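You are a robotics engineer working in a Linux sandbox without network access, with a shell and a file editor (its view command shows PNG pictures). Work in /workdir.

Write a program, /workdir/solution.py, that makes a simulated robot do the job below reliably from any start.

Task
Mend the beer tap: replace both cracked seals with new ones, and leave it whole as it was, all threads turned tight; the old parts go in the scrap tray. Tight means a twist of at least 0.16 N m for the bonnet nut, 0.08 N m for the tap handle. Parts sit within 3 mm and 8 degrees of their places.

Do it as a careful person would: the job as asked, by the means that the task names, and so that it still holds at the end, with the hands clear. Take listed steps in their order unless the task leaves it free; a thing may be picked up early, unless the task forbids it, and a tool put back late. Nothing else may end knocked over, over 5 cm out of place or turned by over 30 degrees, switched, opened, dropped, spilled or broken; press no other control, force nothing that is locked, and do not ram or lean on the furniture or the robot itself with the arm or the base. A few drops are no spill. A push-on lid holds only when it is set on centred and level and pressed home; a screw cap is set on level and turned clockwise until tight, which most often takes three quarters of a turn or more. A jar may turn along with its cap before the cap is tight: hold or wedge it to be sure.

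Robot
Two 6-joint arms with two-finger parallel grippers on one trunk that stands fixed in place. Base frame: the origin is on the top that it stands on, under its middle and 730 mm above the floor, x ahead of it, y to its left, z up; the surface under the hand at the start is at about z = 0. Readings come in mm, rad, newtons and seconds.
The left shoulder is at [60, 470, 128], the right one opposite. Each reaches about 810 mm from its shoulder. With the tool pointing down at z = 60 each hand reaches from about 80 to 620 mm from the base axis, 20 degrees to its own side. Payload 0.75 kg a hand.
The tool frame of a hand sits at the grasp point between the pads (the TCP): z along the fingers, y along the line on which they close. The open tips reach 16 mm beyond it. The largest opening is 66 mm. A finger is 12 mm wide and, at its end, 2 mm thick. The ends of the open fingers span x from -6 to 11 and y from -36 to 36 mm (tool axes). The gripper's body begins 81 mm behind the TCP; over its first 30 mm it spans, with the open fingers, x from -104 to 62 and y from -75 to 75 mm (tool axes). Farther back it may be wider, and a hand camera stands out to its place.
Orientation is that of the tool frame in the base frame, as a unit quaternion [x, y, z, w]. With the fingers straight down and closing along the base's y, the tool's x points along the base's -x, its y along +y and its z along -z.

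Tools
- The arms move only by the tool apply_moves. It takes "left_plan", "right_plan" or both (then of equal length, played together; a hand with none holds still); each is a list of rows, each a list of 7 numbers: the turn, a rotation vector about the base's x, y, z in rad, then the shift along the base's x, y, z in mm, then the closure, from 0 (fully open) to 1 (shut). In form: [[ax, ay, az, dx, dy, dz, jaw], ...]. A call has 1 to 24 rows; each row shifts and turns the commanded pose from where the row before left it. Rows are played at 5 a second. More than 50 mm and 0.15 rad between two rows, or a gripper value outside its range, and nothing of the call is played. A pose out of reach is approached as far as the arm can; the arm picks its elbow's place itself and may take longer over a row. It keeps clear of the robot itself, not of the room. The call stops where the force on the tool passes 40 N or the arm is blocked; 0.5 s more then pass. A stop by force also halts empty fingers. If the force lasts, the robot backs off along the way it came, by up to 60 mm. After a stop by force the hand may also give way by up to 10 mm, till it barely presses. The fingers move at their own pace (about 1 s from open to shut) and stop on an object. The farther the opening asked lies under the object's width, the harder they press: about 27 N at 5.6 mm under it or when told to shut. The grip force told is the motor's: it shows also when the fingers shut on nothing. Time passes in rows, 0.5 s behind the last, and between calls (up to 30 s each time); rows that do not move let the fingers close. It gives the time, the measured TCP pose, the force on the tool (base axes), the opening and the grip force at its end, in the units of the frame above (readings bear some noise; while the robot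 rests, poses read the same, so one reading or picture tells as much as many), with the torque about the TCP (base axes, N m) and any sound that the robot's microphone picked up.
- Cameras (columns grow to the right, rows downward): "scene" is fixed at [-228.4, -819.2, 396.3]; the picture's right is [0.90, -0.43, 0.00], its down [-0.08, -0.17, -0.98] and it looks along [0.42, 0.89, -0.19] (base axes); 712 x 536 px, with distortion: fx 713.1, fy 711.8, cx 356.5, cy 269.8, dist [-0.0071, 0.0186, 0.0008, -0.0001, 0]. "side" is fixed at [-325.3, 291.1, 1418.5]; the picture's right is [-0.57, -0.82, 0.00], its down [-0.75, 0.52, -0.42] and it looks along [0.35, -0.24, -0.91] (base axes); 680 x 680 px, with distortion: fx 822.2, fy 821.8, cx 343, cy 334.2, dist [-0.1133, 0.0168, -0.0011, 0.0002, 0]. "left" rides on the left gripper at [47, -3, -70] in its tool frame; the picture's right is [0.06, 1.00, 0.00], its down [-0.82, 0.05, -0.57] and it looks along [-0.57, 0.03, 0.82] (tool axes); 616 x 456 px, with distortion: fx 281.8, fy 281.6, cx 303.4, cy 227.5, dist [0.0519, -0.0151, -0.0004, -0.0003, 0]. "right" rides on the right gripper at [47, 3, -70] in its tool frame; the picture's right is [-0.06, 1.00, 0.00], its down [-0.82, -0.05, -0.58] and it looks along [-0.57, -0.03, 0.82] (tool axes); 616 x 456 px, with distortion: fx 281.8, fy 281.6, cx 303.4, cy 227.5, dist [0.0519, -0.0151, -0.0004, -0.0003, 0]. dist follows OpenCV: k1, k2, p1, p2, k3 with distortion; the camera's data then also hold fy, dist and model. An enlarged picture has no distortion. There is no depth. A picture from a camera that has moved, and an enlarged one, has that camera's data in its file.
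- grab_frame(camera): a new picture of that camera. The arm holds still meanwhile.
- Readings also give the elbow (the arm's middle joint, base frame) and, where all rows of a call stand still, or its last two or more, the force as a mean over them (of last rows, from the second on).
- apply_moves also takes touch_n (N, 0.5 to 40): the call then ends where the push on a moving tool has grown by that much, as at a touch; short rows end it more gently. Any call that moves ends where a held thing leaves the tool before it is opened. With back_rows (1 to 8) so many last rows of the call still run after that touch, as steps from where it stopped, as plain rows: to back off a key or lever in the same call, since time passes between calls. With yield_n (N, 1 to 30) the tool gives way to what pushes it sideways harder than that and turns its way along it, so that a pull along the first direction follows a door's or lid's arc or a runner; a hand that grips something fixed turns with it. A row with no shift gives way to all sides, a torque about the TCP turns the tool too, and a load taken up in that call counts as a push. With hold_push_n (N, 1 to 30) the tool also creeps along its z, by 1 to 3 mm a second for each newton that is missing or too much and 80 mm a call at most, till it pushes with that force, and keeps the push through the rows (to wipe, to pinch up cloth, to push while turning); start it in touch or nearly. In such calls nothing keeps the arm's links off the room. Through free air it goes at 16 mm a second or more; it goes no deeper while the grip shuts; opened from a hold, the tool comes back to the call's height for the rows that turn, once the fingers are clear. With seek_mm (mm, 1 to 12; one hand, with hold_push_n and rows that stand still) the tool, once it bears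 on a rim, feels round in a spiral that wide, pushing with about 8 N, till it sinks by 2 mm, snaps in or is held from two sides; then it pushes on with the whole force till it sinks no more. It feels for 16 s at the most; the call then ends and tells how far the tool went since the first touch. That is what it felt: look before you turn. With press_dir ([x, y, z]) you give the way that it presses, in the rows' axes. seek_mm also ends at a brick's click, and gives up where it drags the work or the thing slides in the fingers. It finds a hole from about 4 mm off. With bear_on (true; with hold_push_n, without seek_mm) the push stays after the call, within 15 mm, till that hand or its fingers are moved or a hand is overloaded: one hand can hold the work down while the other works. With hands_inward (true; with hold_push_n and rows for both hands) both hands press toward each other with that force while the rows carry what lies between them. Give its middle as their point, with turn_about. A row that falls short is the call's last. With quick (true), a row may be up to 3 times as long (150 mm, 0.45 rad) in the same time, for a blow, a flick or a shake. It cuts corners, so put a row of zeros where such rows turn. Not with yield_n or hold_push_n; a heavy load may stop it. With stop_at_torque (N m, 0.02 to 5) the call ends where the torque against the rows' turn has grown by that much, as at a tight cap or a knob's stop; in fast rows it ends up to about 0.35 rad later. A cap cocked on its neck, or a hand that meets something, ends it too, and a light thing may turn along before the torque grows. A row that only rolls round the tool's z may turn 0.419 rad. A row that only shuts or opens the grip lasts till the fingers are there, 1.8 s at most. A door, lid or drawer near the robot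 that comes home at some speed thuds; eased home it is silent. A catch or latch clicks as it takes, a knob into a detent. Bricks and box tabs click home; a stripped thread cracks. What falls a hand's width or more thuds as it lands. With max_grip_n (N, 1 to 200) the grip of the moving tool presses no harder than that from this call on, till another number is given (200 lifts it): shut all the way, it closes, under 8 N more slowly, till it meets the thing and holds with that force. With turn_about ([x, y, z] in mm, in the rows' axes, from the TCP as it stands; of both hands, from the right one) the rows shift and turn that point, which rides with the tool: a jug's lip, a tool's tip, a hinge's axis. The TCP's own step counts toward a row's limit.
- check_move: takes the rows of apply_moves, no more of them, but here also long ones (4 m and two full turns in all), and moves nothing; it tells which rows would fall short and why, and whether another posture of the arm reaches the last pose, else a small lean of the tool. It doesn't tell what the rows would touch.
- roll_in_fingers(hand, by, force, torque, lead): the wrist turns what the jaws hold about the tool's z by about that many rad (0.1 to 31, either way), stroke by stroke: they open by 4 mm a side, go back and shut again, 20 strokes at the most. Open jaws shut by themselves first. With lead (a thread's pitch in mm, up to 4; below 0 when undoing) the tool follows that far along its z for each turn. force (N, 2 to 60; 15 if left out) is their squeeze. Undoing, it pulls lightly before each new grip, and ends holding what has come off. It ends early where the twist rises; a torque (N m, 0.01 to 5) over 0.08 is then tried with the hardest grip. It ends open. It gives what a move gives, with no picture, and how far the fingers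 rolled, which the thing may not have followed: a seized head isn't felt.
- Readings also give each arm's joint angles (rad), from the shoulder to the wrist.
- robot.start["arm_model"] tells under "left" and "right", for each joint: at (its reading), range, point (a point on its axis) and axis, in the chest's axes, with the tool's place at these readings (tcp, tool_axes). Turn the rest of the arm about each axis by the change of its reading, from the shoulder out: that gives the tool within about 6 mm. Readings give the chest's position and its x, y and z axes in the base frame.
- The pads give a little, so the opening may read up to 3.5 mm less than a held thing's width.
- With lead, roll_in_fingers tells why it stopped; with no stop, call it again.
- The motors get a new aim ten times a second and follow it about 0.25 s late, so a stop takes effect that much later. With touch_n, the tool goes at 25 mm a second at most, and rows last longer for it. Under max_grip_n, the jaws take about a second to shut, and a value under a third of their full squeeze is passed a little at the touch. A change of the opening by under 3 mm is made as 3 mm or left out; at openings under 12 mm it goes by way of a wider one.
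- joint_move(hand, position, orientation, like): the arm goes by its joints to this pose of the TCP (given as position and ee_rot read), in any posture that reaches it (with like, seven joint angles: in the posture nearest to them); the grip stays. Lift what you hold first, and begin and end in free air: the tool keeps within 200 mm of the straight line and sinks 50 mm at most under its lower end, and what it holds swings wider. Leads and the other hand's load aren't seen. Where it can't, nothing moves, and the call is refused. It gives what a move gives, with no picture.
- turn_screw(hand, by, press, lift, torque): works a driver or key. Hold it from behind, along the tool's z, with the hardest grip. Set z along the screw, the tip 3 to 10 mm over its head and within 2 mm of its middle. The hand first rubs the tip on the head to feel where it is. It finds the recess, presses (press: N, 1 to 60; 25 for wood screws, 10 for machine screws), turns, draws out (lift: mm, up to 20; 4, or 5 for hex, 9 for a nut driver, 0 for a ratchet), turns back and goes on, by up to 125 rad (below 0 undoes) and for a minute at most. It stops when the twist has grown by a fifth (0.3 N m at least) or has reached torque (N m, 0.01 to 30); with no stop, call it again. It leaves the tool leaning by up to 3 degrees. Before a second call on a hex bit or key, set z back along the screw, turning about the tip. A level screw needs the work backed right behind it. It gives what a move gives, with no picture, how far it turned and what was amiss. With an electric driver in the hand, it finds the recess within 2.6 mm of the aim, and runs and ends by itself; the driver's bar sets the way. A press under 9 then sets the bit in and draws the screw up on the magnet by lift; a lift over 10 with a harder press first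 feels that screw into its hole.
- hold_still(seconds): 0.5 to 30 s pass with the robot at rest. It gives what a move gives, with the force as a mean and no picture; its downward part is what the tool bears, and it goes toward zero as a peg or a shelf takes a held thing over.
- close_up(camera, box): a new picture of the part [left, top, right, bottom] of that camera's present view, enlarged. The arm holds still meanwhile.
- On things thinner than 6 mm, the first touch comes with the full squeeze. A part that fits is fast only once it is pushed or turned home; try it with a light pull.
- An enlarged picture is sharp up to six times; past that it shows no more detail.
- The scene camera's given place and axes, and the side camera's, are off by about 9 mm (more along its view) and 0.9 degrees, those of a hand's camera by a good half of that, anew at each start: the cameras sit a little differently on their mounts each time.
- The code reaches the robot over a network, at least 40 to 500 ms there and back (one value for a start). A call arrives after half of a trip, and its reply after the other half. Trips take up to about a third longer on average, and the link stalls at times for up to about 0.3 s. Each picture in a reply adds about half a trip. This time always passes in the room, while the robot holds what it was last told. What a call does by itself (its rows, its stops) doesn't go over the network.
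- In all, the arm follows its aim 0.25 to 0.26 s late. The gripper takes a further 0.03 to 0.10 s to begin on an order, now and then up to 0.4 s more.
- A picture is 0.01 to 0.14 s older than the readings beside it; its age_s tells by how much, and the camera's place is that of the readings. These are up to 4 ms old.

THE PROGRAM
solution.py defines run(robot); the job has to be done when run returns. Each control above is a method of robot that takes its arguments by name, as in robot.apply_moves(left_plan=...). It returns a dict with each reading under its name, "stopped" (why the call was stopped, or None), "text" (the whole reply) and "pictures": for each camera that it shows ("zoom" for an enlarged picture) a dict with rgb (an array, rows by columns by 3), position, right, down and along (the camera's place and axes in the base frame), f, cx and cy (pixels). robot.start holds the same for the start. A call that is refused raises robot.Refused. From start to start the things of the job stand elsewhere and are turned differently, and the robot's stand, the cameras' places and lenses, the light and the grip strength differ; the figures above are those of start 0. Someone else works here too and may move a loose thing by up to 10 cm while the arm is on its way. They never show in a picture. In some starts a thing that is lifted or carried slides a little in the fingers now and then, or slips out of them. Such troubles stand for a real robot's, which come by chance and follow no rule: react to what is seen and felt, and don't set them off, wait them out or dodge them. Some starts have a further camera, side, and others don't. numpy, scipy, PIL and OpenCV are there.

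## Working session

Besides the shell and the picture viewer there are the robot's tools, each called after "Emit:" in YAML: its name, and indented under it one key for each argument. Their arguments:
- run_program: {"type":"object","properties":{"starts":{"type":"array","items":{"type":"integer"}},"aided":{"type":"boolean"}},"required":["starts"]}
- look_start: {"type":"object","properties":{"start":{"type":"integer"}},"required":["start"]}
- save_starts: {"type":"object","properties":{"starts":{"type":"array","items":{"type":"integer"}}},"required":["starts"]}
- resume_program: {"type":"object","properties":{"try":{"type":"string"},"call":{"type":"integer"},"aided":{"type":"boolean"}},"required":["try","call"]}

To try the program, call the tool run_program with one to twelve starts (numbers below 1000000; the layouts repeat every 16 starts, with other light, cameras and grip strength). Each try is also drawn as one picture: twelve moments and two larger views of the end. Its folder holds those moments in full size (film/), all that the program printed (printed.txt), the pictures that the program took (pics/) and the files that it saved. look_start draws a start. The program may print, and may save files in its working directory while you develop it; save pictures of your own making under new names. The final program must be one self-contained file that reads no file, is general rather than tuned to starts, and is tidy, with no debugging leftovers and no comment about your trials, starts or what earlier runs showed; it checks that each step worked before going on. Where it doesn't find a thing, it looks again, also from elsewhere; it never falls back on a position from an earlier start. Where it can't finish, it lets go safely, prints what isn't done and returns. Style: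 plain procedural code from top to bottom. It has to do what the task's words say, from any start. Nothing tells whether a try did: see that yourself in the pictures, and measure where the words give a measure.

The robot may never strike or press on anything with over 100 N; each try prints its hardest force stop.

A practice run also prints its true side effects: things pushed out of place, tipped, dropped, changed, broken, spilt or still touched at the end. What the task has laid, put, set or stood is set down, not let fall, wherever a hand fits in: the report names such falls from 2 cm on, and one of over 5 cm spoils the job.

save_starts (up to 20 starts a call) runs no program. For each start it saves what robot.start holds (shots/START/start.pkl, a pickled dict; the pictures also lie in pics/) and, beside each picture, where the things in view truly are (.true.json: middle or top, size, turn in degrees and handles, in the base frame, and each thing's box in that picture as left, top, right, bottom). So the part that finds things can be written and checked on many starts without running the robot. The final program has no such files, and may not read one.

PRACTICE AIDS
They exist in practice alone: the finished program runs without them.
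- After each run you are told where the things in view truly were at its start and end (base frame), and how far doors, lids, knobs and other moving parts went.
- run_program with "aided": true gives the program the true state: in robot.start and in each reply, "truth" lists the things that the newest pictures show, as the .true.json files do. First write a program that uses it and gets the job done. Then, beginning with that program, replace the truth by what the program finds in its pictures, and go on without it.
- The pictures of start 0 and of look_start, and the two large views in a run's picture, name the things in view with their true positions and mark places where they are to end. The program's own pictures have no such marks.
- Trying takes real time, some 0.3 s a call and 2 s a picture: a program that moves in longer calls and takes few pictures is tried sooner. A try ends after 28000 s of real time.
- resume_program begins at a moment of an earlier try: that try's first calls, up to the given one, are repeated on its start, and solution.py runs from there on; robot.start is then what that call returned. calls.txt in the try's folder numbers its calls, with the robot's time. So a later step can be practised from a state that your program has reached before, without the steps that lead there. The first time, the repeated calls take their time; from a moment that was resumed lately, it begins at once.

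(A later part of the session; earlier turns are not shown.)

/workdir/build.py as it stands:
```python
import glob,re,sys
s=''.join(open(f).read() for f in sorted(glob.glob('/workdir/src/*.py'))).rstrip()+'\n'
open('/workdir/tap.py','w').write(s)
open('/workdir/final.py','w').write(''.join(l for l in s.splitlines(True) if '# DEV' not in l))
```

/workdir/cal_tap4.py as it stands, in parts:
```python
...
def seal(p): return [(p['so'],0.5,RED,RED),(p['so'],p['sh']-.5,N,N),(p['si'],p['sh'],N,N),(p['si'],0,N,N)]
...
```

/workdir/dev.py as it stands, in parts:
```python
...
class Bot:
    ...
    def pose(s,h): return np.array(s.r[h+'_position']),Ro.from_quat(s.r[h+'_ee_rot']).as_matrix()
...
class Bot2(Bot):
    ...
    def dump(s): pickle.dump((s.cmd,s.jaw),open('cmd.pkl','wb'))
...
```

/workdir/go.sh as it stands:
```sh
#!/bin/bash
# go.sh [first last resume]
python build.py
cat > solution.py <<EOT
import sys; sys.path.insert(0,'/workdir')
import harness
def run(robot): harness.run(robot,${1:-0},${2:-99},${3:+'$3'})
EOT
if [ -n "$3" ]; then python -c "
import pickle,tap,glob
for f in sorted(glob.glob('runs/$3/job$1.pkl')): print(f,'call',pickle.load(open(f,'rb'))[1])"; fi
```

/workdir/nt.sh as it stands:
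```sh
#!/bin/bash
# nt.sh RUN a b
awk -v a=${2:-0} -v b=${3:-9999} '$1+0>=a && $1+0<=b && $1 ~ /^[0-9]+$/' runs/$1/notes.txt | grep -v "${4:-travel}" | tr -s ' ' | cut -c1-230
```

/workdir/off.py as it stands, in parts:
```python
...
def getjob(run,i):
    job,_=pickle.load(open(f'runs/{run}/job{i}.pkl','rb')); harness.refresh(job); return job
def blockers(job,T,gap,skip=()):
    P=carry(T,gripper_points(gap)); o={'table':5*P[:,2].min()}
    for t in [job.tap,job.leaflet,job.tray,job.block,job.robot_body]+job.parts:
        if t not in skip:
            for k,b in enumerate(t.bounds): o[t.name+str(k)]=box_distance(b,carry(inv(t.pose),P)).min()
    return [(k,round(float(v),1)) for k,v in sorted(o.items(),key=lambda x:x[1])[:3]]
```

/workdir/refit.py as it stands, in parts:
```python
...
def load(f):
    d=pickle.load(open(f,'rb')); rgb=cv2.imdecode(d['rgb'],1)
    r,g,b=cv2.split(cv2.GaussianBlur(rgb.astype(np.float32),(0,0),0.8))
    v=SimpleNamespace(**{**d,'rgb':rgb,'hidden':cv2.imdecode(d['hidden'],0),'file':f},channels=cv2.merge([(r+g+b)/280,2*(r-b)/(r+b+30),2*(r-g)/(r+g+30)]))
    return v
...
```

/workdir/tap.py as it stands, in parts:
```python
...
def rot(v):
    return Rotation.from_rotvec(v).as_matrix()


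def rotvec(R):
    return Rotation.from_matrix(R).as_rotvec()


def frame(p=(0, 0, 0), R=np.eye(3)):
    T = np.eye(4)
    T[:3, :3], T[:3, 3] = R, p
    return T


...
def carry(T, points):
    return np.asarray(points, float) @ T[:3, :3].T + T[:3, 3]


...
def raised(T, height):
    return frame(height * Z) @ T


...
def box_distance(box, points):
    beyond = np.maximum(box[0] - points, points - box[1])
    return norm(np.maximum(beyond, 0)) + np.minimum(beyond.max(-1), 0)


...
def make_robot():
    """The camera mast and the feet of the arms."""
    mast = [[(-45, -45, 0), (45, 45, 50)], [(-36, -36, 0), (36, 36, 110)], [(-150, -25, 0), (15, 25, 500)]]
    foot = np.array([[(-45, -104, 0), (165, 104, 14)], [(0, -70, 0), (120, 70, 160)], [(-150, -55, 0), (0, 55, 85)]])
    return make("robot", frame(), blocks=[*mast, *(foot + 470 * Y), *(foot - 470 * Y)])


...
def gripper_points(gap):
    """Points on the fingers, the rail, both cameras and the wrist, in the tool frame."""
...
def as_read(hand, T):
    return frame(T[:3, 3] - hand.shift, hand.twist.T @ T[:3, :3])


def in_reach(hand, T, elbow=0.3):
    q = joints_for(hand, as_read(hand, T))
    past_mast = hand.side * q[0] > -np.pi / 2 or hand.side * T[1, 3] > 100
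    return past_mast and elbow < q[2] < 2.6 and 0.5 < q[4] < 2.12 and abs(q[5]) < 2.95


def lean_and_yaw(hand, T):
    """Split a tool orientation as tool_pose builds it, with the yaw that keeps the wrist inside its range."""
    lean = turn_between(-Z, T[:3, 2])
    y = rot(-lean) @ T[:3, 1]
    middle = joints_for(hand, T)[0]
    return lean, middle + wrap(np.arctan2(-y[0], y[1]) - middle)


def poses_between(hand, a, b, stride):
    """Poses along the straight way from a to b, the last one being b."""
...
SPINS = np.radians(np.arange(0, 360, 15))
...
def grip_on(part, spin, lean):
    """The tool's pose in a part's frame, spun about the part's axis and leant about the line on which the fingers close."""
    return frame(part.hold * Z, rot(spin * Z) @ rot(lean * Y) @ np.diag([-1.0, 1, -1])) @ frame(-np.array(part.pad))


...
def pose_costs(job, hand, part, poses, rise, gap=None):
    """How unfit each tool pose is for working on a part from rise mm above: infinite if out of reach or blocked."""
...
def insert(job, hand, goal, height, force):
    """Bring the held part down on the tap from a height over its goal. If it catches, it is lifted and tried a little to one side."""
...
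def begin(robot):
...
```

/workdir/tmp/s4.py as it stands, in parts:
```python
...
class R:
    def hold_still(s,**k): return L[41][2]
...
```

View /workdir/tmp/m.png

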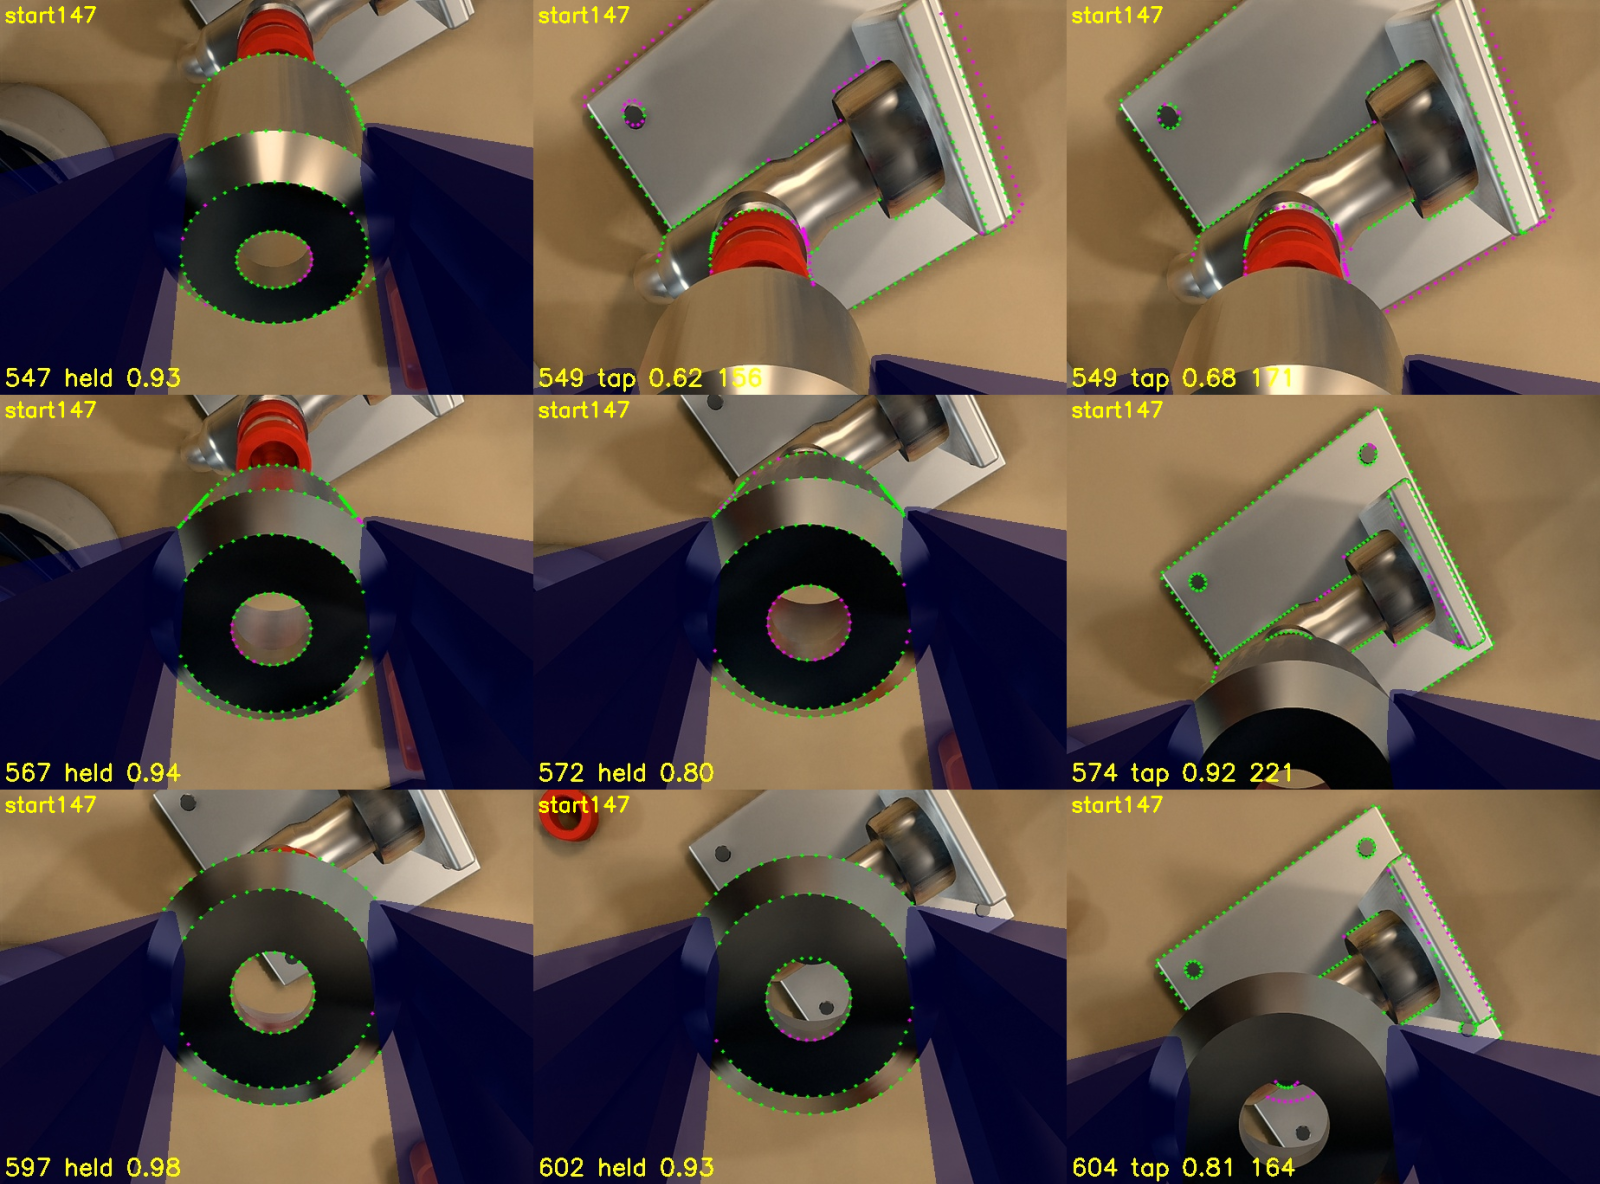

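```bash
cd /workdir && cat refit.py; ./nt.sh 087_start131 436 700 'down\|pull\|regrip' | cut -c1-170 | head -120
```

```text
"""refit.py 'glob of view files' name  -> refit with the present models, contact sheet"""
import sys,glob,pickle,cv2,numpy as np,tap
from tap import *
np.set_printoptions(precision=2,suppress=True,linewidth=200)
def fresh():
    class R:
        start={'pictures':{h:{'f':1,'cx':1,'cy':1,'rgb':np.zeros((1,1,3))} for h in('left','right')}}
    tr,sw=tap.take_readings,tap.swing_to; tap.take_readings=tap.swing_to=lambda *a:None
    j=tap.begin(R); tap.take_readings,tap.swing_to=tr,sw
    return {t.name:t for t in j.parts+[j.tap,j.tray,j.block]}
MK=fresh()
def load(f):
    d=pickle.load(open(f,'rb')); rgb=cv2.imdecode(d['rgb'],1)
    r,g,b=cv2.split(cv2.GaussianBlur(rgb.astype(np.float32),(0,0),0.8))
    v=SimpleNamespace(**{**d,'rgb':rgb,'hidden':cv2.imdecode(d['hidden'],0),'file':f},channels=cv2.merge([(r+g+b)/280,2*(r-b)/(r+b+30),2*(r-g)/(r+g+30)]))
    return v
def again(t):
    return Thing(**{**vars(MK[t.name]),'pose':t.pose})
def rebuilt(v):
    thing,others,spread,pivot,slide,*sq=v.call
    if thing.name=='tap':
        parts=[]
        parts=[MK[name] for name in v.extra]
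        t=assembly(thing.pose,parts)
    else: t=again(thing)
    return t,[again(o) for o in others],spread,pivot,slide,*sq
def draw(v,label):
    im=(255*(v.rgb/255.)**0.7).astype(np.uint8); im[v.hidden>0]=im[v.hidden>0]//2+np.array([0,0,40],np.uint8)
    for uv,found in getattr(v,'debug',[])[-1:]:
        for p,f in zip(uv,found): cv2.circle(im,tuple((p*16).astype(int)),20,(0,255,0) if f else (255,0,255),-1,cv2.LINE_AA,4)
    cv2.putText(im,label,(5,445),0,.8,(255,255,0),2); return im[...,::-1]
def sheet(ims,cols=None):
    cols=cols or (2 if len(ims)<=4 else 3 if len(ims)<=9 else 4 if len(ims)<=16 else 5)
    ims=ims+[ims[0]*0]*(-len(ims)%cols); m=np.vstack([np.hstack(ims[i:i+cols]) for i in range(0,len(ims),cols)])
    s=min(1,1600/m.shape[1]); cv2.imwrite('tmp/m.png',cv2.resize(m,None,fx=s,fy=s,interpolation=cv2.INTER_AREA))
def views(pat,name):
    for f in sorted(glob.glob(f'runs/{pat}.pkl')):
        d=pickle.load(open(f,'rb'))
        if name in d['name'] and d.get('call'): yield load(f)
if __name__=='__main__':
    ims=[]; below=float(sys.argv[3]) if len(sys.argv)>3 else 2
    for v in views(sys.argv[1],sys.argv[2]):
        a=rebuilt(v); T,share,n=fit_thing(v,*a); D=inv(a[0].pose)@T
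        tag=v.file.split('/')[1]+' '+v.file.split('_')[-2]
        if share<below:
            print(tag,v.label,'->',round(share,2),n,T[:3,3]-a[0].pose[:3,3],np.degrees(rotvec(D[:3,:3]))); ims.append(draw(v,'%s %.2f'%(tag,share)))
    sheet(ims[:20])
437 tap left 0.80 310 [-1.4 -0.3 -0.1] [-0.1 -0.5 -0.1]
439 part lever 0.89 [0.4 -0.1 -1.2] [-0.5 -0.1 0.0]
439 TRUTH [(w seal,174,0,93,127,0),( lever,176,0,110,-94,0),(w seal,81,6,5,-64,0),(et nut,284,-118,20,-139,0),(handle,196,-117,35,-177,0)]
439 == 9 fit the upper new seal
439 ready? left inf
439 HOOK left False
440 TROUBLE the left hand can't get at the upper new seal
442 FIND upper new seal
443 travel left [92.1 14.0 114.5] via [234.3 114.5] merit 0.00
446 tap left 0.89 281 [-0.8 2.9 0.2] [0.2 0.9 0.2]
448 loose upper new seal 0.86 [84.2 18.9 0.6] 3 8
448 ready? left inf
448 HOOK left False
449 grip 7.02 [0.0 -0.0 0.0 -180.0]
449 travel left [81.3 52.9 58.2] via [193.2 193.2 193.2] merit -13.06
454 loose upper new seal 0.95 [83.2 18.5 -0.1] 2 9
457 settled 0 [-0.4 0.2 -1.4] lag [-0.3 0.9 -4.2] [-1.3 0.1 0.1] elbow 1.51 [0.8 -0.5 -0.0]
459 part upper new seal 0.84 [0.2 -0.1 -0.4] [0.5 -0.7 -0.0]
464 STOP left ["left hand out of reach, approached as far as the arm canrow 1 (row 1: the arm would meet the robot's body; short by 7.0 mm and 0.0 rad)"]
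465 STOP left ["left hand out of reach, approached as far as the arm canrow 1 (row 1: the arm would meet the robot's body; short by 6.0 mm and 0.017 rad)"]
466 STOP left ["left hand out of reach, approached as far as the arm canrow 1 (row 1: the arm would meet the robot's body; short by 7.0 mm and 0.017 rad)"]
467 STOP left ["left hand out of reach, approached as far as the arm canrow 1 (row 1: the arm would meet the robot's body; short by 6.0 mm and 0.017 rad)"]
468 STOP left ["left hand out of reach, approached as far as the arm canrow 1 (row 1: the arm would meet the robot's body; short by 6.0 mm and 0.017 rad)"]
469 STOP left ["left hand out of reach, approached as far as the arm canrow 1 (row 1: the arm would meet the robot's body; short by 5.0 mm and 0.017 rad)"]
470 STOP left ["left hand out of reach, approached as far as the arm canrow 1 (row 1: the arm would meet the robot's body; short by 5.0 mm and 0.017 rad)"]
471 STOP left ["left hand out of reach, approached as far as the arm canrow 1 (row 1: the arm would meet the robot's body; short by 5.0 mm and 0.017 rad)"]
471 settled 11 [-0.4 -1.5 -1.5] lag [-3.0 -4.7 -14.0] [-1.2 1.6 1.7] elbow 1.49 [-0.1 0.4 0.4]
472 STOP left ["left hand out of reach, approached as far as the arm canrow 1 (row 1: the arm would meet the robot's body; short by 3.0 mm and 0.017 rad)"]
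473 STOP left ["left hand out of reach, approached as far as the arm canrow 1 (row 1: the arm would meet the robot's body; short by 4.0 mm and 0.017 rad)"]
474 STOP left ["left hand out of reach, approached as far as the arm canrow 1 (row 1: the arm would meet the robot's body; short by 4.0 mm and 0.017 rad)"]
475 STOP left ["left hand out of reach, approached as far as the arm canrow 1 (row 1: the arm would meet the robot's body; short by 4.0 mm and 0.0 rad)"]
476 STOP left ["left hand out of reach, approached as far as the arm canrow 1 (row 1: the arm would meet the robot's body; short by 4.0 mm and 0.0 rad)"]
477 STOP left ["left hand out of reach, approached as far as the arm canrow 1 (row 1: the arm would meet the robot's body; short by 4.0 mm and 0.0 rad)"]
478 STOP left ["left hand out of reach, approached as far as the arm canrow 1 (row 1: the arm would meet the robot's body; short by 4.0 mm and 0.0 rad)"]
479 STOP left ["left hand out of reach, approached as far as the arm canrow 1 (row 1: the arm would meet the robot's body; short by 4.0 mm and 0.0 rad)"]
480 STOP left ["left hand out of reach, approached as far as the arm canrow 1 (row 1: the arm would meet the robot's body; short by 4.0 mm and 0.0 rad)"]
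481 STOP left ["left hand out of reach, approached as far as the arm canrow 1 (row 1: the arm would meet the robot's body; short by 4.0 mm and 0.0 rad)"]
485 STOP left ["left hand out of reach, approached as far as the arm canrow 1 (row 1: the arm would meet the robot's body; short by 7.0 mm and 0.035 rad)"]
488 loose upper new seal 0.97 [83.5 18.5 -0.7] 2 09345344020044030000023000
488 ready? left inf
488 HOOK left False
489 grip 6.63 [0.0 0.0 -0.0 -180.0]
489 travel left [80.6 52.5 58.2] via [48.0 58.2] merit 0.00
492 loose upper new seal 0.96 [83.3 18.3 -0.5] 2 9
495 STOP left ["left hand out of reach, approached as far as the arm canrow 1 (row 1: the arm would meet the robot's body; short by 3.0 mm and 0.017 rad)"]
496 STOP left ["left hand out of reach, approached as far as the arm canrow 1 (row 1: the arm would meet the robot's body; short by 4.0 mm and 0.035 rad)"]
497 STOP left ["left hand out of reach, approached as far as the arm canrow 1 (row 1: the arm would meet the robot's body; short by 5.0 mm and 0.035 rad)"]
498 STOP left ["left hand out of reach, approached as far as the arm canrow 1 (row 1: the arm would meet the robot's body; short by 5.0 mm and 0.035 rad)"]
499 STOP left ["left hand out of reach, approached as far as the arm canrow 1 (row 1: the arm would meet the robot's body; short by 6.0 mm and 0.035 rad)"]
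500 STOP left ["left hand out of reach, approached as far as the arm canrow 1 (row 1: the arm would meet the robot's body; short by 7.0 mm and 0.035 rad)"]
501 STOP left ["left hand out of reach, approached as far as the arm canrow 7 (row 7: the arm would meet the robot's body; short by 4.0 mm and 0.0 rad)"]
503 STOP left ["left hand out of reach, approached as far as the arm canrow 3 (row 3: the arm would meet the robot's body; short by 6.0 mm and 0.0 rad)"]
504 STOP left ["left hand out of reach, approached as far as the arm canrow 1 (row 1: the arm would meet the robot's body; short by 6.0 mm and 0.017 rad)"]
505 STOP left ["left hand out of reach, approached as far as the arm canrow 1 (row 1: the arm would meet the robot's body; short by 7.0 mm and 0.017 rad)"]
506 STOP left ["left hand out of reach, approached as far as the arm canrow 1 (row 1: the arm would meet the robot's body; short by 7.0 mm and 0.017 rad)"]
506 settled 11 [-20.2 -4.3 5.6] lag [-8.0 -8.0 10.1] [1.3 0.7 -1.7] elbow 1.53 [0.6 0.3 -4.4]
506 TROUBLE the left hand doesn't get where it is sent
508 FIND upper new seal
509 travel left [82.3 38.8 60.9] via [82.7 71.8 60.9] merit -16.88
513 tap left 0.85 229 [0.3 0.9 3.3] [-0.2 1.0 -0.3]
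515 loose upper new seal 0.96 [84.5 18.7 0.6] 2 9
515 ready? left inf
515 HOOK left False
516 grip 9.19 [0.0 -0.0 0.0 -180.0]
516 travel left [81.6 52.7 58.2] via [193.2 193.2 193.2] merit -14.66
519 STOP left ["left hand out of reach, approached as far as the arm canrow 13 (row 13: the arm would meet the robot's body; short by 7.0 mm and 0.0 rad)"]
519 TROUBLE the left arm was stopped on its way: out of reach
521 FIND upper new seal
522 travel left [83.4 39.2 60.9] via [200.7 130.8 60.9] merit -21.82
526 tap left 0.88 206 [-0.1 0.0 1.3] [-0.1 0.3 0.1]
528 loose upper new seal 0.86 [84.3 18.6 0.1] 0 8
528 ready? left inf
528 HOOK left False
529 grip 11.10 [0.0 -0.0 0.0 -180.0]
529 travel left [81.4 52.6 58.2] via [193.2 193.2 193.2] merit -13.74
532 STOP left ["left hand out of reach, approached as far as the arm canrow 13 (row 13: the arm would meet the robot's body; short by 7.0 mm and 0.0 rad)"]
532 TROUBLE the left arm was stopped on its way: out of reach
534 FIND upper new seal
535 travel left [83.2 39.2 60.9] via [191.0 125.9 60.9] merit -12.88
539 tap left 0.93 199 [-0.1 -0.0 1.0] [-0.0 0.0 -0.1]
541 loose upper new seal 0.90 [84.1 18.8 0.3] 3 9
541 ready? left inf
541 HOOK left False
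542 grip 12.60 [-20.8 12.0 0.0 60.0]
542 travel left [59.1 43.4 55.7] via [100.7 100.7 100.7] merit 0.00
546 loose upper new seal 0.90 [80.6 16.0 -0.6] 3 8
549 STOP left ["left hand out of reach, approached as far as the arm canrow 3 (row 3: the arm would meet the robot's body; short by 7.0 mm and 0.017 rad)"]
550 STOP left ["left hand out of reach, approached as far as the arm canrow 1 (row 1: the arm would meet the robot's body; short by 7.0 mm and 0.017 rad)"]
551 STOP left ["left hand out of reach, approached as far as the arm canrow 1 (row 1: the arm would meet the robot's body; short by 7.0 mm and 0.017 rad)"]
552 STOP left ["left hand out of reach, approached as far as the arm canrow 1 (row 1: the arm would meet the robot's body; short by 7.0 mm and 0.017 rad)"]
553 STOP left ["left hand out of reach, approached as far as the arm canrow 1 (row 1: the arm would meet the robot's body; short by 7.0 mm and 0.017 rad)"]
554 STOP left ["left hand out of reach, approached as far as the arm canrow 1 (row 1: the arm would meet the robot's body; short by 6.0 mm and 0.035 rad)"]
555 STOP left ["left hand out of reach, approached as far as the arm canrow 1 (row 1: the arm would meet the robot's body; short by 7.0 mm and 0.035 rad)"]
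556 STOP left ["left hand out of reach, approached as far as the arm canrow 1 (row 1: the arm would meet the robot's body; short by 7.0 mm and 0.035 rad)"]
557 STOP left ["left hand out of reach, approached as far as the arm canrow 1 (row 1: the arm would meet the robot's body; short by 7.0 mm and 0.035 rad)"]
558 STOP left ["left hand out of reach, approached as far as the arm canrow 1 (row 1: the arm would meet the robot's body; short by 7.0 mm and 0.035 rad)"]
559 STOP left ["left hand out of reach, approached as far as the arm canrow 1 (row 1: the arm would meet the robot's body; short by 8.0 mm and 0.035 rad)"]
560 STOP left ["left hand out of reach, approached as far as the arm canrow 1 (row 1: the arm would meet the robot's body; short by 7.0 mm and 0.035 rad)"]
560 settled 11 [19.7 2.3 -28.7] lag [8.0 8.0 -14.0] [-3.4 -3.4 1.7] elbow 1.68 [-2.5 -1.0 1.2]
560 TROUBLE the left hand doesn't get where it is sent
562 FIND upper new seal
563 travel left [125.6 16.0 114.5] via [180.1 180.1 180.1] merit -0.35
566 tap left 0.89 349 [0.6 -2.1 -0.8] [-0.1 -0.9 0.0]
568 loose upper new seal 1.00 [84.0 18.8 1.5] 1 9
568 ready? left inf
568 HOOK left False
569 grip 12.86 [0.0 0.0 -0.0 -180.0]
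569 travel left [81.1 52.8 58.2] via [103.4 95.8 88.2] merit -0.73
574 loose upper new seal 0.99 [84.2 17.4 -0.9] 2 9
578 settled 1 [-0.3 -1.5 0.4] lag [-1.8 3.6 -5.0] [-2.1 -0.1 0.2] elbow 1.52 [0.8 2.1 -0.6]
580 part upper new seal 0.74 [-0.4 -0.4 0.2] [0.2 -0.4 -0.0]
583 STOP left ["left hand out of reach, approached as far as the arm canrow 1 (row 1: the arm would meet the robot's body; short by 7.0 mm and 0.0 rad)"]
583 settled 2 [-0.3 0.1 -1.2] lag [-2.0 3.4 -6.1] [-1.5 1.1 1.7] elbow 1.49 [0.2 0.7 1.3]
591 loose upper new seal 0.92 [83.4 17.3 0.1] 1 09344444246033034000033000
591 ready? left inf
591 HOOK left False
592 grip 13.19 [-0.0 0.0 0.0 -180.0]
592 travel left [80.5 51.3 58.2] via [51.8 58.2] merit 0.00
595 loose upper new seal 0.97 [83.5 17.2 -0.7] 1 9
599 settled 1 [1.0 -1.4 1.9] lag [-0.8 -0.7 -0.5] [-0.4 0.1 -0.2] elbow 1.51 [0.8 -0.7 -0.7]
```

```bash
cd /workdir && cat off.py; cat dev.py | head -50; grep -rn "check_move" --include=*.py . | grep -v "^./runs" | head
```

```text
import pickle,harness,tap,numpy as np
from tap import *
np.set_printoptions(precision=1,suppress=True,linewidth=200)
def getjob(run,i):
    job,_=pickle.load(open(f'runs/{run}/job{i}.pkl','rb')); harness.refresh(job); return job
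def blockers(job,T,gap,skip=()):
    P=carry(T,gripper_points(gap)); o={'table':5*P[:,2].min()}
    for t in [job.tap,job.leaflet,job.tray,job.block,job.robot_body]+job.parts:
        if t not in skip:
            for k,b in enumerate(t.bounds): o[t.name+str(k)]=box_distance(b,carry(inv(t.pose),P)).min()
    return [(k,round(float(v),1)) for k,v in sorted(o.items(),key=lambda x:x[1])[:3]]
"""Development helpers (not part of the final program)."""
import numpy as np, pickle, time
from scipy.spatial.transform import Rotation as Ro
np.set_printoptions(precision=2,suppress=True,linewidth=160)
def rot(v): return Ro.from_rotvec(v).as_matrix()
def vec(R): return Ro.from_matrix(R).as_rotvec()
def down(yaw): return rot([0,0,yaw])@np.diag([-1.,1,-1])
class Rec:
    """wraps robot, logs all calls into log.pkl"""
    def __init__(s,robot):
        s.robot=robot; s.start=robot.start; s.Refused=robot.Refused; s.log=[('start',{},robot.start)]
    def __getattr__(s,name):
        f=getattr(s.robot,name)
        def g(**k):
            r=f(**k); s.log.append((name,k,r)); return r
        return g
    def save(s):
        import cv2
        out=[]
        for n,k,r in s.log:
            r=dict(r); r['pictures']={c:{**p,'rgb':cv2.imencode('.png',p['rgb'])[1]} for c,p in r.get('pictures',{}).items()}
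            out.append((n,k,r))
        pickle.dump(out,open('log.pkl','wb'))
def load(d):
    import cv2
    L=pickle.load(open(d+'/log.pkl','rb'))
    for n,k,r in L:
        for c,p in r.get('pictures',{}).items(): p['rgb']=cv2.imdecode(p['rgb'],1)
    return L
class Bot:
    def __init__(s,robot):
        s.robot=robot; s.r=robot.start; s.jaw={'left':0.,'right':0.}; s.v=True
    def pose(s,h): return np.array(s.r[h+'_position']),Ro.from_quat(s.r[h+'_ee_rot']).as_matrix()
    def show(s,h,tag=''):
        r=s.r
        if s.v: print(tag,r['t'],r[h+'_position'],np.degrees(vec(s.pose(h)[1]@down(0).T)),'F',r[h+'_wrist_force'],r[h+'_moment'],'gap',r[h+'_finger_gap'],r[h+'_finger_force'],r['stopped'],r.get('sound',''))
    def rows(s,h,rows,**k):
        s.r=s.robot.apply_moves(**{h+'_plan':[[float(x) for x in q] for q in rows]},**k); return s.r
    def step(s,h,dp,w=(0,0,0),jaw=None,speed=35,rest=0,**k):
        if jaw is not None: s.jaw[h]=jaw
        n=max(1,int(np.ceil(max(np.linalg.norm(dp)/speed,np.linalg.norm(w)/0.14))))
        rows=[[*(np.array(w)/n),*(np.array(dp)/n),s.jaw[h]]]*n+[[0]*6+[s.jaw[h]]]*rest
        for i in range(0,len(rows),24):
            r=s.rows(h,rows[i:i+24],**k)
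            if r['stopped']: break
        s.show(h,'step'); return r
    def go(s,h,p,R,jaw=None,**k):
        q,Q=s.pose(h); return s.step(h,np.array(p)-q,vec(R@Q.T),jaw,**k)
    def zoom(s,cam,box): return s.robot.close_up(camera=cam,box=[int(round(b)) for b in box])['pictures']['zoom']
    def grab(s,cam): return s.robot.grab_frame(camera=cam)['pictures'][cam]
```

```bash
cd /workdir && cat > solution.py <<'EOF'
import sys; sys.path.insert(0,'/workdir')
import tap,pickle,numpy as np,time
from tap import *
def run(robot):
    job=tap.begin(robot); hand=job.hands[0]; rng=np.random.default_rng(0); out=[]
    t0=time.time()
    while len(out)<700:
        yaw=rng.uniform(-np.pi,np.pi); lean=rng.uniform(-0.8,0.8)
        T=frame([rng.uniform(55,130),rng.uniform(-20,110),rng.uniform(15,70)],rot(yaw*Z)@rot(lean*Y)@np.diag([-1.,1,-1]))
        if not in_reach(hand,T): continue
        P=carry(T,gripper_points(50)); d=min(box_distance(b,P).min() for b in job.robot_body.bounds[:3])
        if not -12<d<45: continue
        far=frame([200,200,150],T[:3,:3]); mid=poses_between(hand,hand.aim,far,400)
        mid=mid[len(mid)//2]
        aims=[hand.aim,mid,far,T]
        rows=[[*rotvec(b[:3,:3]@a[:3,:3].T).tolist(),*(b[:3,3]-a[:3,3]).tolist(),0.25] for a,b in zip(aims,aims[1:])]
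        r=robot.check_move(left_plan=rows)
        out.append((T,d,r))
        if len(out)<5: print(round(d,1),r)
    print(time.time()-t0, robot.hold_still(seconds=0.5)['t'])
    pickle.dump(out,open('guard.pkl','wb'))
EOF
```

```text
(no output)
```

Emit:
run_program:
  starts: [131]
  aided: true

```text
start 131: the program ran to its end; ended at 143 s after 703 calls; force stops 0; side effects: none; picture: runs/088_start131/film.png
truly, at the start (base frame, mm): new seal middle [317.0, 185.0, 5.0], turned 43.0 degrees; tap lever middle [175.0, 0.0, 109.0], turned -90.0 degrees; new seal middle [81.0, 6.0, 5.0], turned -64.0 degrees; bonnet nut middle [175.0, 0.0, 103.0], turned -90.0 degrees; tap handle middle [175.0, 0.0, 175.0], turned -90.0 degrees; tap scrap top [175.0, -274.0, 4.0], turned -107.0 degrees; leaflet middle [469.0, 99.0, 133.0], turned -90.0 degrees; spares block middle [215.0, 199.0, 8.0], turned -106.0 degrees; scrap tray middle [175.0, -274.0, 13.0], turned -107.0 degrees
truly, at the end (base frame, mm): new seal middle [317.0, 185.0, 5.0], turned 43.0 degrees; tap lever middle [175.0, 0.0, 109.0], turned -90.0 degrees; new seal middle [81.0, 6.0, 5.0], turned -64.0 degrees; bonnet nut middle [175.0, 0.0, 103.0], turned -90.0 degrees; tap handle middle [175.0, 0.0, 175.0], turned -90.0 degrees; tap scrap top [175.0, -274.0, 4.0], turned -107.0 degrees; scrap tray middle [175.0, -274.0, 13.0], turned -107.0 degrees; spares block middle [215.0, 199.0, 8.0], turned -106.0 degrees
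0, 25.0]}, {'name': 'spares block', 'centre': [215.0, 199.0, 8.0], 'size': [120.0, 65.0, 15.0], 'yaw': -106.0, 'tilt': 0, 'foot_top_z': [0.0, 15.0]}], 'pictures': {}}
27.2 {'stopped': None, 'text': 'every row is in reach', 'every row is in reach': '', 'truth': [{'name': 'new seal', 'centre': [317.0, 185.0, 5.0], 'size': [25.0, 25.0, 10.0], 'yaw': 43.0, 'tilt': 0, 'foot_top_z': [0.0, 10.0]}, {'name': 'tap lever', 'centre': [175.0, 0.0, 109.0], 'size': [23.0, 23.0, 77.0], 'yaw': -90.0, 'tilt': 0, 'foot_top_z': [71.0, 148.0]}, {'name': 'new seal', 'centre': [81.0, 6.0, 5.0], 'size': [25.0, 25.0, 10.0], 'yaw': -64.0, 'tilt': 0, 'foot_top_z': [0.0, 10.0]}, {'name': 'bonnet nut', 'centre': [175.0, 0.0, 103.0], 'size': [38.0, 38.0, 40.0], 'yaw': -90.0, 'tilt': 0, 'foot_top_z': [83.0, 123.0]}, {'name': 'tap handle', 'centre': [175.0, 0.0, 175.0], 'size': [29.0, 29.0, 70.0], 'yaw': -90.0, 'tilt': 0, 'foot_top_z': [140.0, 210.0]}, {'name': 'tap scrap', 'top': [175.0, -274.0, 4.0], 'size': [124.0, 94.0], 'yaw': -107.0}, {'name': 'scrap tray', 'centre': [175.0, -274.0, 13.0], 'size': [130.0, 100.0, 25.0], 'yaw': -107.0, 'tilt': 0, 'foot_top_z': [0.0, 25.0]}, {'name': 'spares block', 'centre': [215.0, 199.0, 8.0], 'size': [120.0, 65.0, 15.0], 'yaw': -106.0, 'tilt': 0, 'foot_top_z': [0.0, 15.0]}], 'pictures': {}}
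-0.0 {'stopped': None, 'text': 'every row is in reach', 'every row is in reach': '', 'truth': [{'name': 'new seal', 'centre': [317.0, 185.0, 5.0], 'size': [25.0, 25.0, 10.0], 'yaw': 43.0, 'tilt': 0, 'foot_top_z': [0.0, 10.0]}, {'name': 'tap lever', 'centre': [175.0, 0.0, 109.0], 'size': [23.0, 23.0, 77.0], 'yaw': -90.0, 'tilt': 0, 'foot_top_z': [71.0, 148.0]}, {'name': 'new seal', 'centre': [81.0, 6.0, 5.0], 'size': [25.0, 25.0, 10.0], 'yaw': -64.0, 'tilt': 0, 'foot_top_z': [0.0, 10.0]}, {'name': 'bonnet nut', 'centre': [175.0, 0.0, 103.0], 'size': [38.0, 38.0, 40.0], 'yaw': -90.0, 'tilt': 0, 'foot_top_z': [83.0, 123.0]}, {'name': 'tap handle', 'centre': [175.0, 0.0, 175.0], 'size': [29.0, 29.0, 70.0], 'yaw': -90.0, 'tilt': 0, 'foot_top_z': [140.0, 210.0]}, {'name': 'tap scrap', 'top': [175.0, -274.0, 4.0], 'size': [124.0, 94.0], 'yaw': -107.0}, {'name': 'scrap tray', 'centre': [175.0, -274.0, 13.0], 'size': [130.0, 100.0, 25.0], 'yaw': -107.0, 'tilt': 0, 'foot_top_z': [0.0, 25.0]}, {'name': 'spares block', 'centre': [215.0, 199.0, 8.0], 'size': [120.0, 65.0, 15.0], 'yaw': -106.0, 'tilt': 0, 'foot_top_z': [0.0, 15.0]}], 'pictures': {}}
142.99778151512146 143.0
```

```bash
cd /workdir && ./go.sh && cat > tmp/gd.py <<'EOF'
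import pickle,numpy as np,collections,re
from tap import *
np.set_printoptions(precision=1,suppress=True,linewidth=200)
G=pickle.load(open('runs/088_start131/guard.pkl','rb'))
c=collections.Counter(re.sub(r'[\d.]+ (mm|rad)','#',r['text'])[:170] for _,_,r in G)
for k,v in c.most_common(12): print(v,k)
for lo in range(-12,45,4):
    s=[("body" in r['text']) for _,d,r in G if lo<=d<lo+4]; print(lo,len(s),sum(s))
EOF
./py tmp/gd.py
```

```text
606 every row is in reach
38 left hand would fall short: row 3 (row 3: the arm would meet the robot's body; short by # and #; no clear posture reaches the last pose from here; it does with the tool t
26 left hand would fall short: row 3 (row 3: the arm would meet the robot's body; short by # and #; no clear posture reaches the last pose from here)
13 left hand would fall short: row 3 (row 3: joint 6 at its end (1 is at the shoulder); short by # and #; another posture of the arm reaches the last pose)
8 left hand would fall short: row 2, 3 (row 2: joint 6 at its end (1 is at the shoulder); short by # and #; another posture of the arm reaches the last pose)
3 left hand would fall short: row 3 (row 3: joint 6 at its end (1 is at the shoulder); short by # and #; no clear posture reaches the last pose from here; it does with the 
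2 left hand would fall short: row 2 (row 2: joint 6 at its end (1 is at the shoulder); short by # and #; another posture of the arm reaches the last pose)
2 left hand would fall short: row 2, 3 (row 2: joint 6 at its end (1 is at the shoulder); short by # and #; no clear posture reaches the last pose from here; it does with t
1 left hand would fall short: row 2 (row 2: joint 6 at its end (1 is at the shoulder); short by # and #; no clear posture reaches the last pose from here; it does with the 
1 left hand would fall short: row 2, 3 (row 2: joint 6 at its end (1 is at the shoulder); short by # and #; no clear posture reaches the last pose from here)
-12 43 24
-8 55 15
-4 73 14
0 57 5
4 74 3
8 61 3
12 51 0
16 57 0
20 52 0
24 45 0
28 41 0
32 39 0
36 23 0
40 23 0
44 6 0
```

```bash
cd /workdir && cat > tmp/gd2.py <<'EOF'
import pickle,numpy as np,collections,re
from tap import *
np.set_printoptions(precision=0,suppress=True,linewidth=200)
G=pickle.load(open('runs/088_start131/guard.pkl','rb'))
B=make_robot().bounds[:3]; Q=gripper_points(50)
for T,d,r in sorted(G,key=lambda g:-g[1]):
    if "body" in r['text'] and d>-5:
        P=carry(T,Q); D=np.array([box_distance(b,P) for b in B]); k,i=np.unravel_index(D.argmin(),D.shape)
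        print(round(d,1),'box',k,'tool pt',Q[i],'at',P[i],re.search(r'short by (\S+)',r['text'])[1],'T',T[:3,3],'z',T[:3,2]*10)
print('free ones deep inside')
for T,d,r in sorted(G,key=lambda g:g[1])[:60]:
    if "body" not in r['text']:
        P=carry(T,Q); D=np.array([box_distance(b,P) for b in B]); k,i=np.unravel_index(D.argmin(),D.shape)
        print(round(d,1),'box',k,'tool pt',Q[i],'at',P[i])
EOF
./py tmp/gd2.py
```

```text
9.3 box 0 tool pt [ 12. -36.  -5.] at [54. 14. 49.] 6.0 T [85. 35. 39.] z [-3.  3. -9.]
9.0 box 1 tool pt [ 29.  48. -45.] at [ 45.  30. 111.] 3.0 T [86.  3. 58.] z [-3. -3. -9.]
8.1 box 0 tool pt [  8. -27.  16.] at [53. 45. 11.] 4.0 T [84. 52. 18.] z [-4.  5. -8.]
7.5 box 0 tool pt [-10.  36.  -5.] at [ 53. -17.  46.] 11.0 T [84.  1. 36.] z [-4.  5. -8.]
6.7 box 0 tool pt [  8. -27.  16.] at [52.  3. 21.] 9.0 T [72. 25. 34.] z [-3.  1. -9.]
5.7 box 0 tool pt [  8. -27.  16.] at [51. 28. 24.] 10.0 T [81. 36. 31.] z [-5.  5. -8.]
3.5 box 1 tool pt [ 29.  48. -45.] at [ 38.   8. 113.] 8.0 T [85. -5. 60.] z [-2. -4. -9.]
3.2 box 0 tool pt [  8. -27.  16.] at [46. -4. 53.] 5.0 T [72. 14. 63.] z [-5.  2. -9.]
2.5 box 2 tool pt [ 33.  78. -80.] at [ 15.  27. 126.] 9.0 T [90.  5. 39.] z [-1. -3. -9.]
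2.5 box 0 tool pt [  8. -25.  16.] at [47. 24. 27.] 6.0 T [56. 50. 41.] z [ -2.  -0. -10.]
2.5 box 2 tool pt [-108.   22.  -92.] at [ 17.  14. 166.] 6.0 T [59. 35. 30.] z [-5.  0. -8.]
-0.2 box 1 tool pt [ 29. -48. -45.] at [ 36. -15.  97.] 24.0 T [83. -6. 43.] z [-1.  5. -9.]
-0.2 box 2 tool pt [ 33. -78. -80.] at [ 15. -10. 131.] 7.0 T [86. 30. 49.] z [-1.  6. -8.]
-0.3 box 0 tool pt [  0. -40. -14.] at [45. 44. 46.] 4.0 T [69. 78. 37.] z [-5.  5. -7.]
-0.9 box 0 tool pt [-14.  40. -14.] at [ 44. -11.  48.] 25.0 T [79.  9. 28.] z [-3.  5. -8.]
-1.6 box 1 tool pt [-31.  48. -45.] at [ 34.  -8. 107.] 6.0 T [69. 31. 56.] z [ -2.   1. -10.]
-1.9 box 1 tool pt [-33.  78. -80.] at [ 22. -34. 102.] 21.0 T [82. 18. 17.] z [ -2.   1. -10.]
-1.9 box 0 tool pt [-14.  40. -14.] at [43.  1. 37.] 27.0 T [74. 26. 18.] z [-4.  4. -8.]
-2.1 box 2 tool pt [   0.  -78. -112.] at [ 13.  12. 147.] 15.0 T [92.  3. 36.] z [  0.  -2. -10.]
-2.6 box 1 tool pt [-33.  78. -80.] at [ 32. -14. 107.] 3.0 T [99. 26. 21.] z [-2.  3. -9.]
-3.0 box 0 tool pt [  3. -27.  16.] at [42. -2. 46.] 19.0 T [71.  4. 55.] z [-4.  5. -7.]
-3.1 box 0 tool pt [12. 36. -5.] at [42. -9. 43.] 36.0 T [ 78. -18.  32.] z [-2. -4. -9.]
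-3.2 box 1 tool pt [ 24. -45. -34.] at [ 33. -26.  96.] 20.0 T [72. -1. 56.] z [-2.  2. -9.]
-3.2 box 0 tool pt [ 14.  40. -14.] at [41.  5. 47.] 27.0 T [ 77. -13.  28.] z [-3. -4. -9.]
-3.3 box 2 tool pt [   0.   78. -112.] at [ 12.  -3. 165.] 8.0 T [92. -2. 55.] z [  0.   2. -10.]
-4.1 box 1 tool pt [ 33. -78. -80.] at [ 15. -29. 106.] 30.0 T [79. 17. 20.] z [-2.  4. -9.]
-4.6 box 1 tool pt [ 29. -48. -45.] at [31. 31. 85.] 7.0 T [58. 73. 32.] z [-3.  1. -9.]
free ones deep inside
-11.5 box 2 tool pt [ -33.  -78. -112.] at [ -6.  14. 126.]
-11.2 box 2 tool pt [-108.    0.  -92.] at [  1.  14. 162.]
-11.0 box 2 tool pt [ 72.  12. -96.] at [  4.  12. 126.]
-10.8 box 1 tool pt [  0.  78. -80.] at [24. -3. 99.]
-10.7 box 2 tool pt [ 33.  78. -80.] at [  4. -14. 140.]
-10.3 box 1 tool pt [ 33.  78. -80.] at [26.  6. 76.]
-10.2 box 1 tool pt [ 33. -78. -80.] at [26. 17. 78.]
-10.0 box 2 tool pt [-108.  -22. -150.] at [  1.  15. 191.]
-9.7 box 1 tool pt [-33. -78. -80.] at [26. 14. 76.]
-9.6 box 2 tool pt [ 72.  12. -70.] at [  5. -15. 117.]
-9.0 box 1 tool pt [ 72.  12. -96.] at [ 26.  22. 101.]
-8.7 box 1 tool pt [  0.  78. -80.] at [ 14.  14. 101.]
-8.7 box 2 tool pt [ 33. -78. -80.] at [  6.  10. 133.]
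-8.6 box 1 tool pt [ 33. -78. -80.] at [27. 27. 92.]
-8.5 box 2 tool pt [-33.  78. -80.] at [  6.  16. 141.]
-8.2 box 1 tool pt [-25.  45. -34.] at [ 28.  23. 100.]
-8.2 box 1 tool pt [-25. -45. -34.] at [ 23.  20. 102.]
-8.2 box 1 tool pt [ 72. -12. -70.] at [ 15. -10. 102.]
-8.0 box 2 tool pt [-108.   22.  -92.] at [  5.  17. 182.]
-8.0 box 2 tool pt [-33.  78. -80.] at [  1.  17. 139.]
-8.0 box 1 tool pt [ 33.  78. -80.] at [28.  9. 80.]
-7.9 box 2 tool pt [ -40.  -40. -200.] at [  7.  16. 233.]
-7.9 box 1 tool pt [ 72. -12. -70.] at [ 28.   6. 102.]
-7.8 box 2 tool pt [  33.   78. -112.] at [ -1.  17. 120.]
-7.6 box 2 tool pt [-33.  78. -80.] at [  7.  14. 146.]
-7.6 box 2 tool pt [ 72. -12. -96.] at [  7.   7. 144.]
-7.4 box 0 tool pt [ 8. 25. 16.] at [36. 38. 25.]
-7.4 box 2 tool pt [-82. -22. -92.] at [  8.  -2. 136.]
-7.2 box 1 tool pt [ 72.  12. -70.] at [29. 20. 99.]
-7.0 box 1 tool pt [ 72. -12. -70.] at [29. 25. 98.]
-7.0 box 1 tool pt [-33.  78. -80.] at [ 17.  25. 103.]
-6.9 box 2 tool pt [ -33.  -78. -112.] at [  8. -17. 180.]
```

```bash
cd /workdir && cat > tmp/o1.py <<'EOF'
from off import *
for run in ('087_start131','087_start147','083_start99','083_start115'):
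    job=getjob(run,9); seal=job.new[1]
    print(run,'tap',job.tap.pose[:3,3],'seal',seal.pose[:3,3],[ (h.shift,np.degrees(rotvec(h.twist))) for h in job.hands])
    for hand in job.hands:
      res=[]
      for hold in (4.5,6.5):
        for lean in np.radians([0,16,-16,24,-24,32,-32,40,-40,48,-48,56,-56]):
            for spin in SPINS:
                T=raised(seal.pose@grip_on(seal,spin,lean),hold-4.5)
                c=pose_costs(job,hand,seal,[T],45)[0]
                if c<40:
                    d=min(box_distance(b,carry(as_read(hand,raised(T,h)),gripper_points(41))).min() for b in job.robot_body.bounds for h in (0,45))
                    res.append((round(c,1),hold,round(np.degrees(lean)),np.degrees(np.r_[lean_and_yaw(hand,T)]),round(d),blockers(job,T,41,[seal])))
      for r in sorted(res,key=lambda r:r[0])[:6]: print('  ',hand.name,*r)
EOF
./py tmp/o1.py
```

```text
087_start131 tap [178.7   9.9   0. ] seal [92.1 14.  -0.6] [(array([-3.6,  1.7, -2.3]), array([-2.3, -1.2,  1.7])), (array([ 8.5, -3.1,  1.1]), array([-1.3,  4.2, -1.7]))]
087_start147 tap [178.5  11.4   0. ] seal [93.5 13.9 -0.6] [(array([-2.7,  3. , -2.2]), array([-2.5, -0.9,  1.6])), (array([ 8.6, -1.3,  0.9]), array([-1.9,  4.8, -1.7]))]
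083_start99 tap [178.6  11.3   0. ] seal [85.7 19.6 -0.6] [(array([-3. ,  3.1, -2. ]), array([-2.3, -1.2,  1.7])), (array([ 8.4, -1.6,  1.5]), array([-1.8,  4.7, -1.6]))]
083_start115 tap [177.2  12.    0. ] seal [84.3 19.7 -0.6] [(array([-4.1,  3.7, -2.2]), array([-2.1, -0.8,  2.2])), (array([ 6.8, -0.6,  2. ]), array([-1.6,  4.6, -1.1]))]
```

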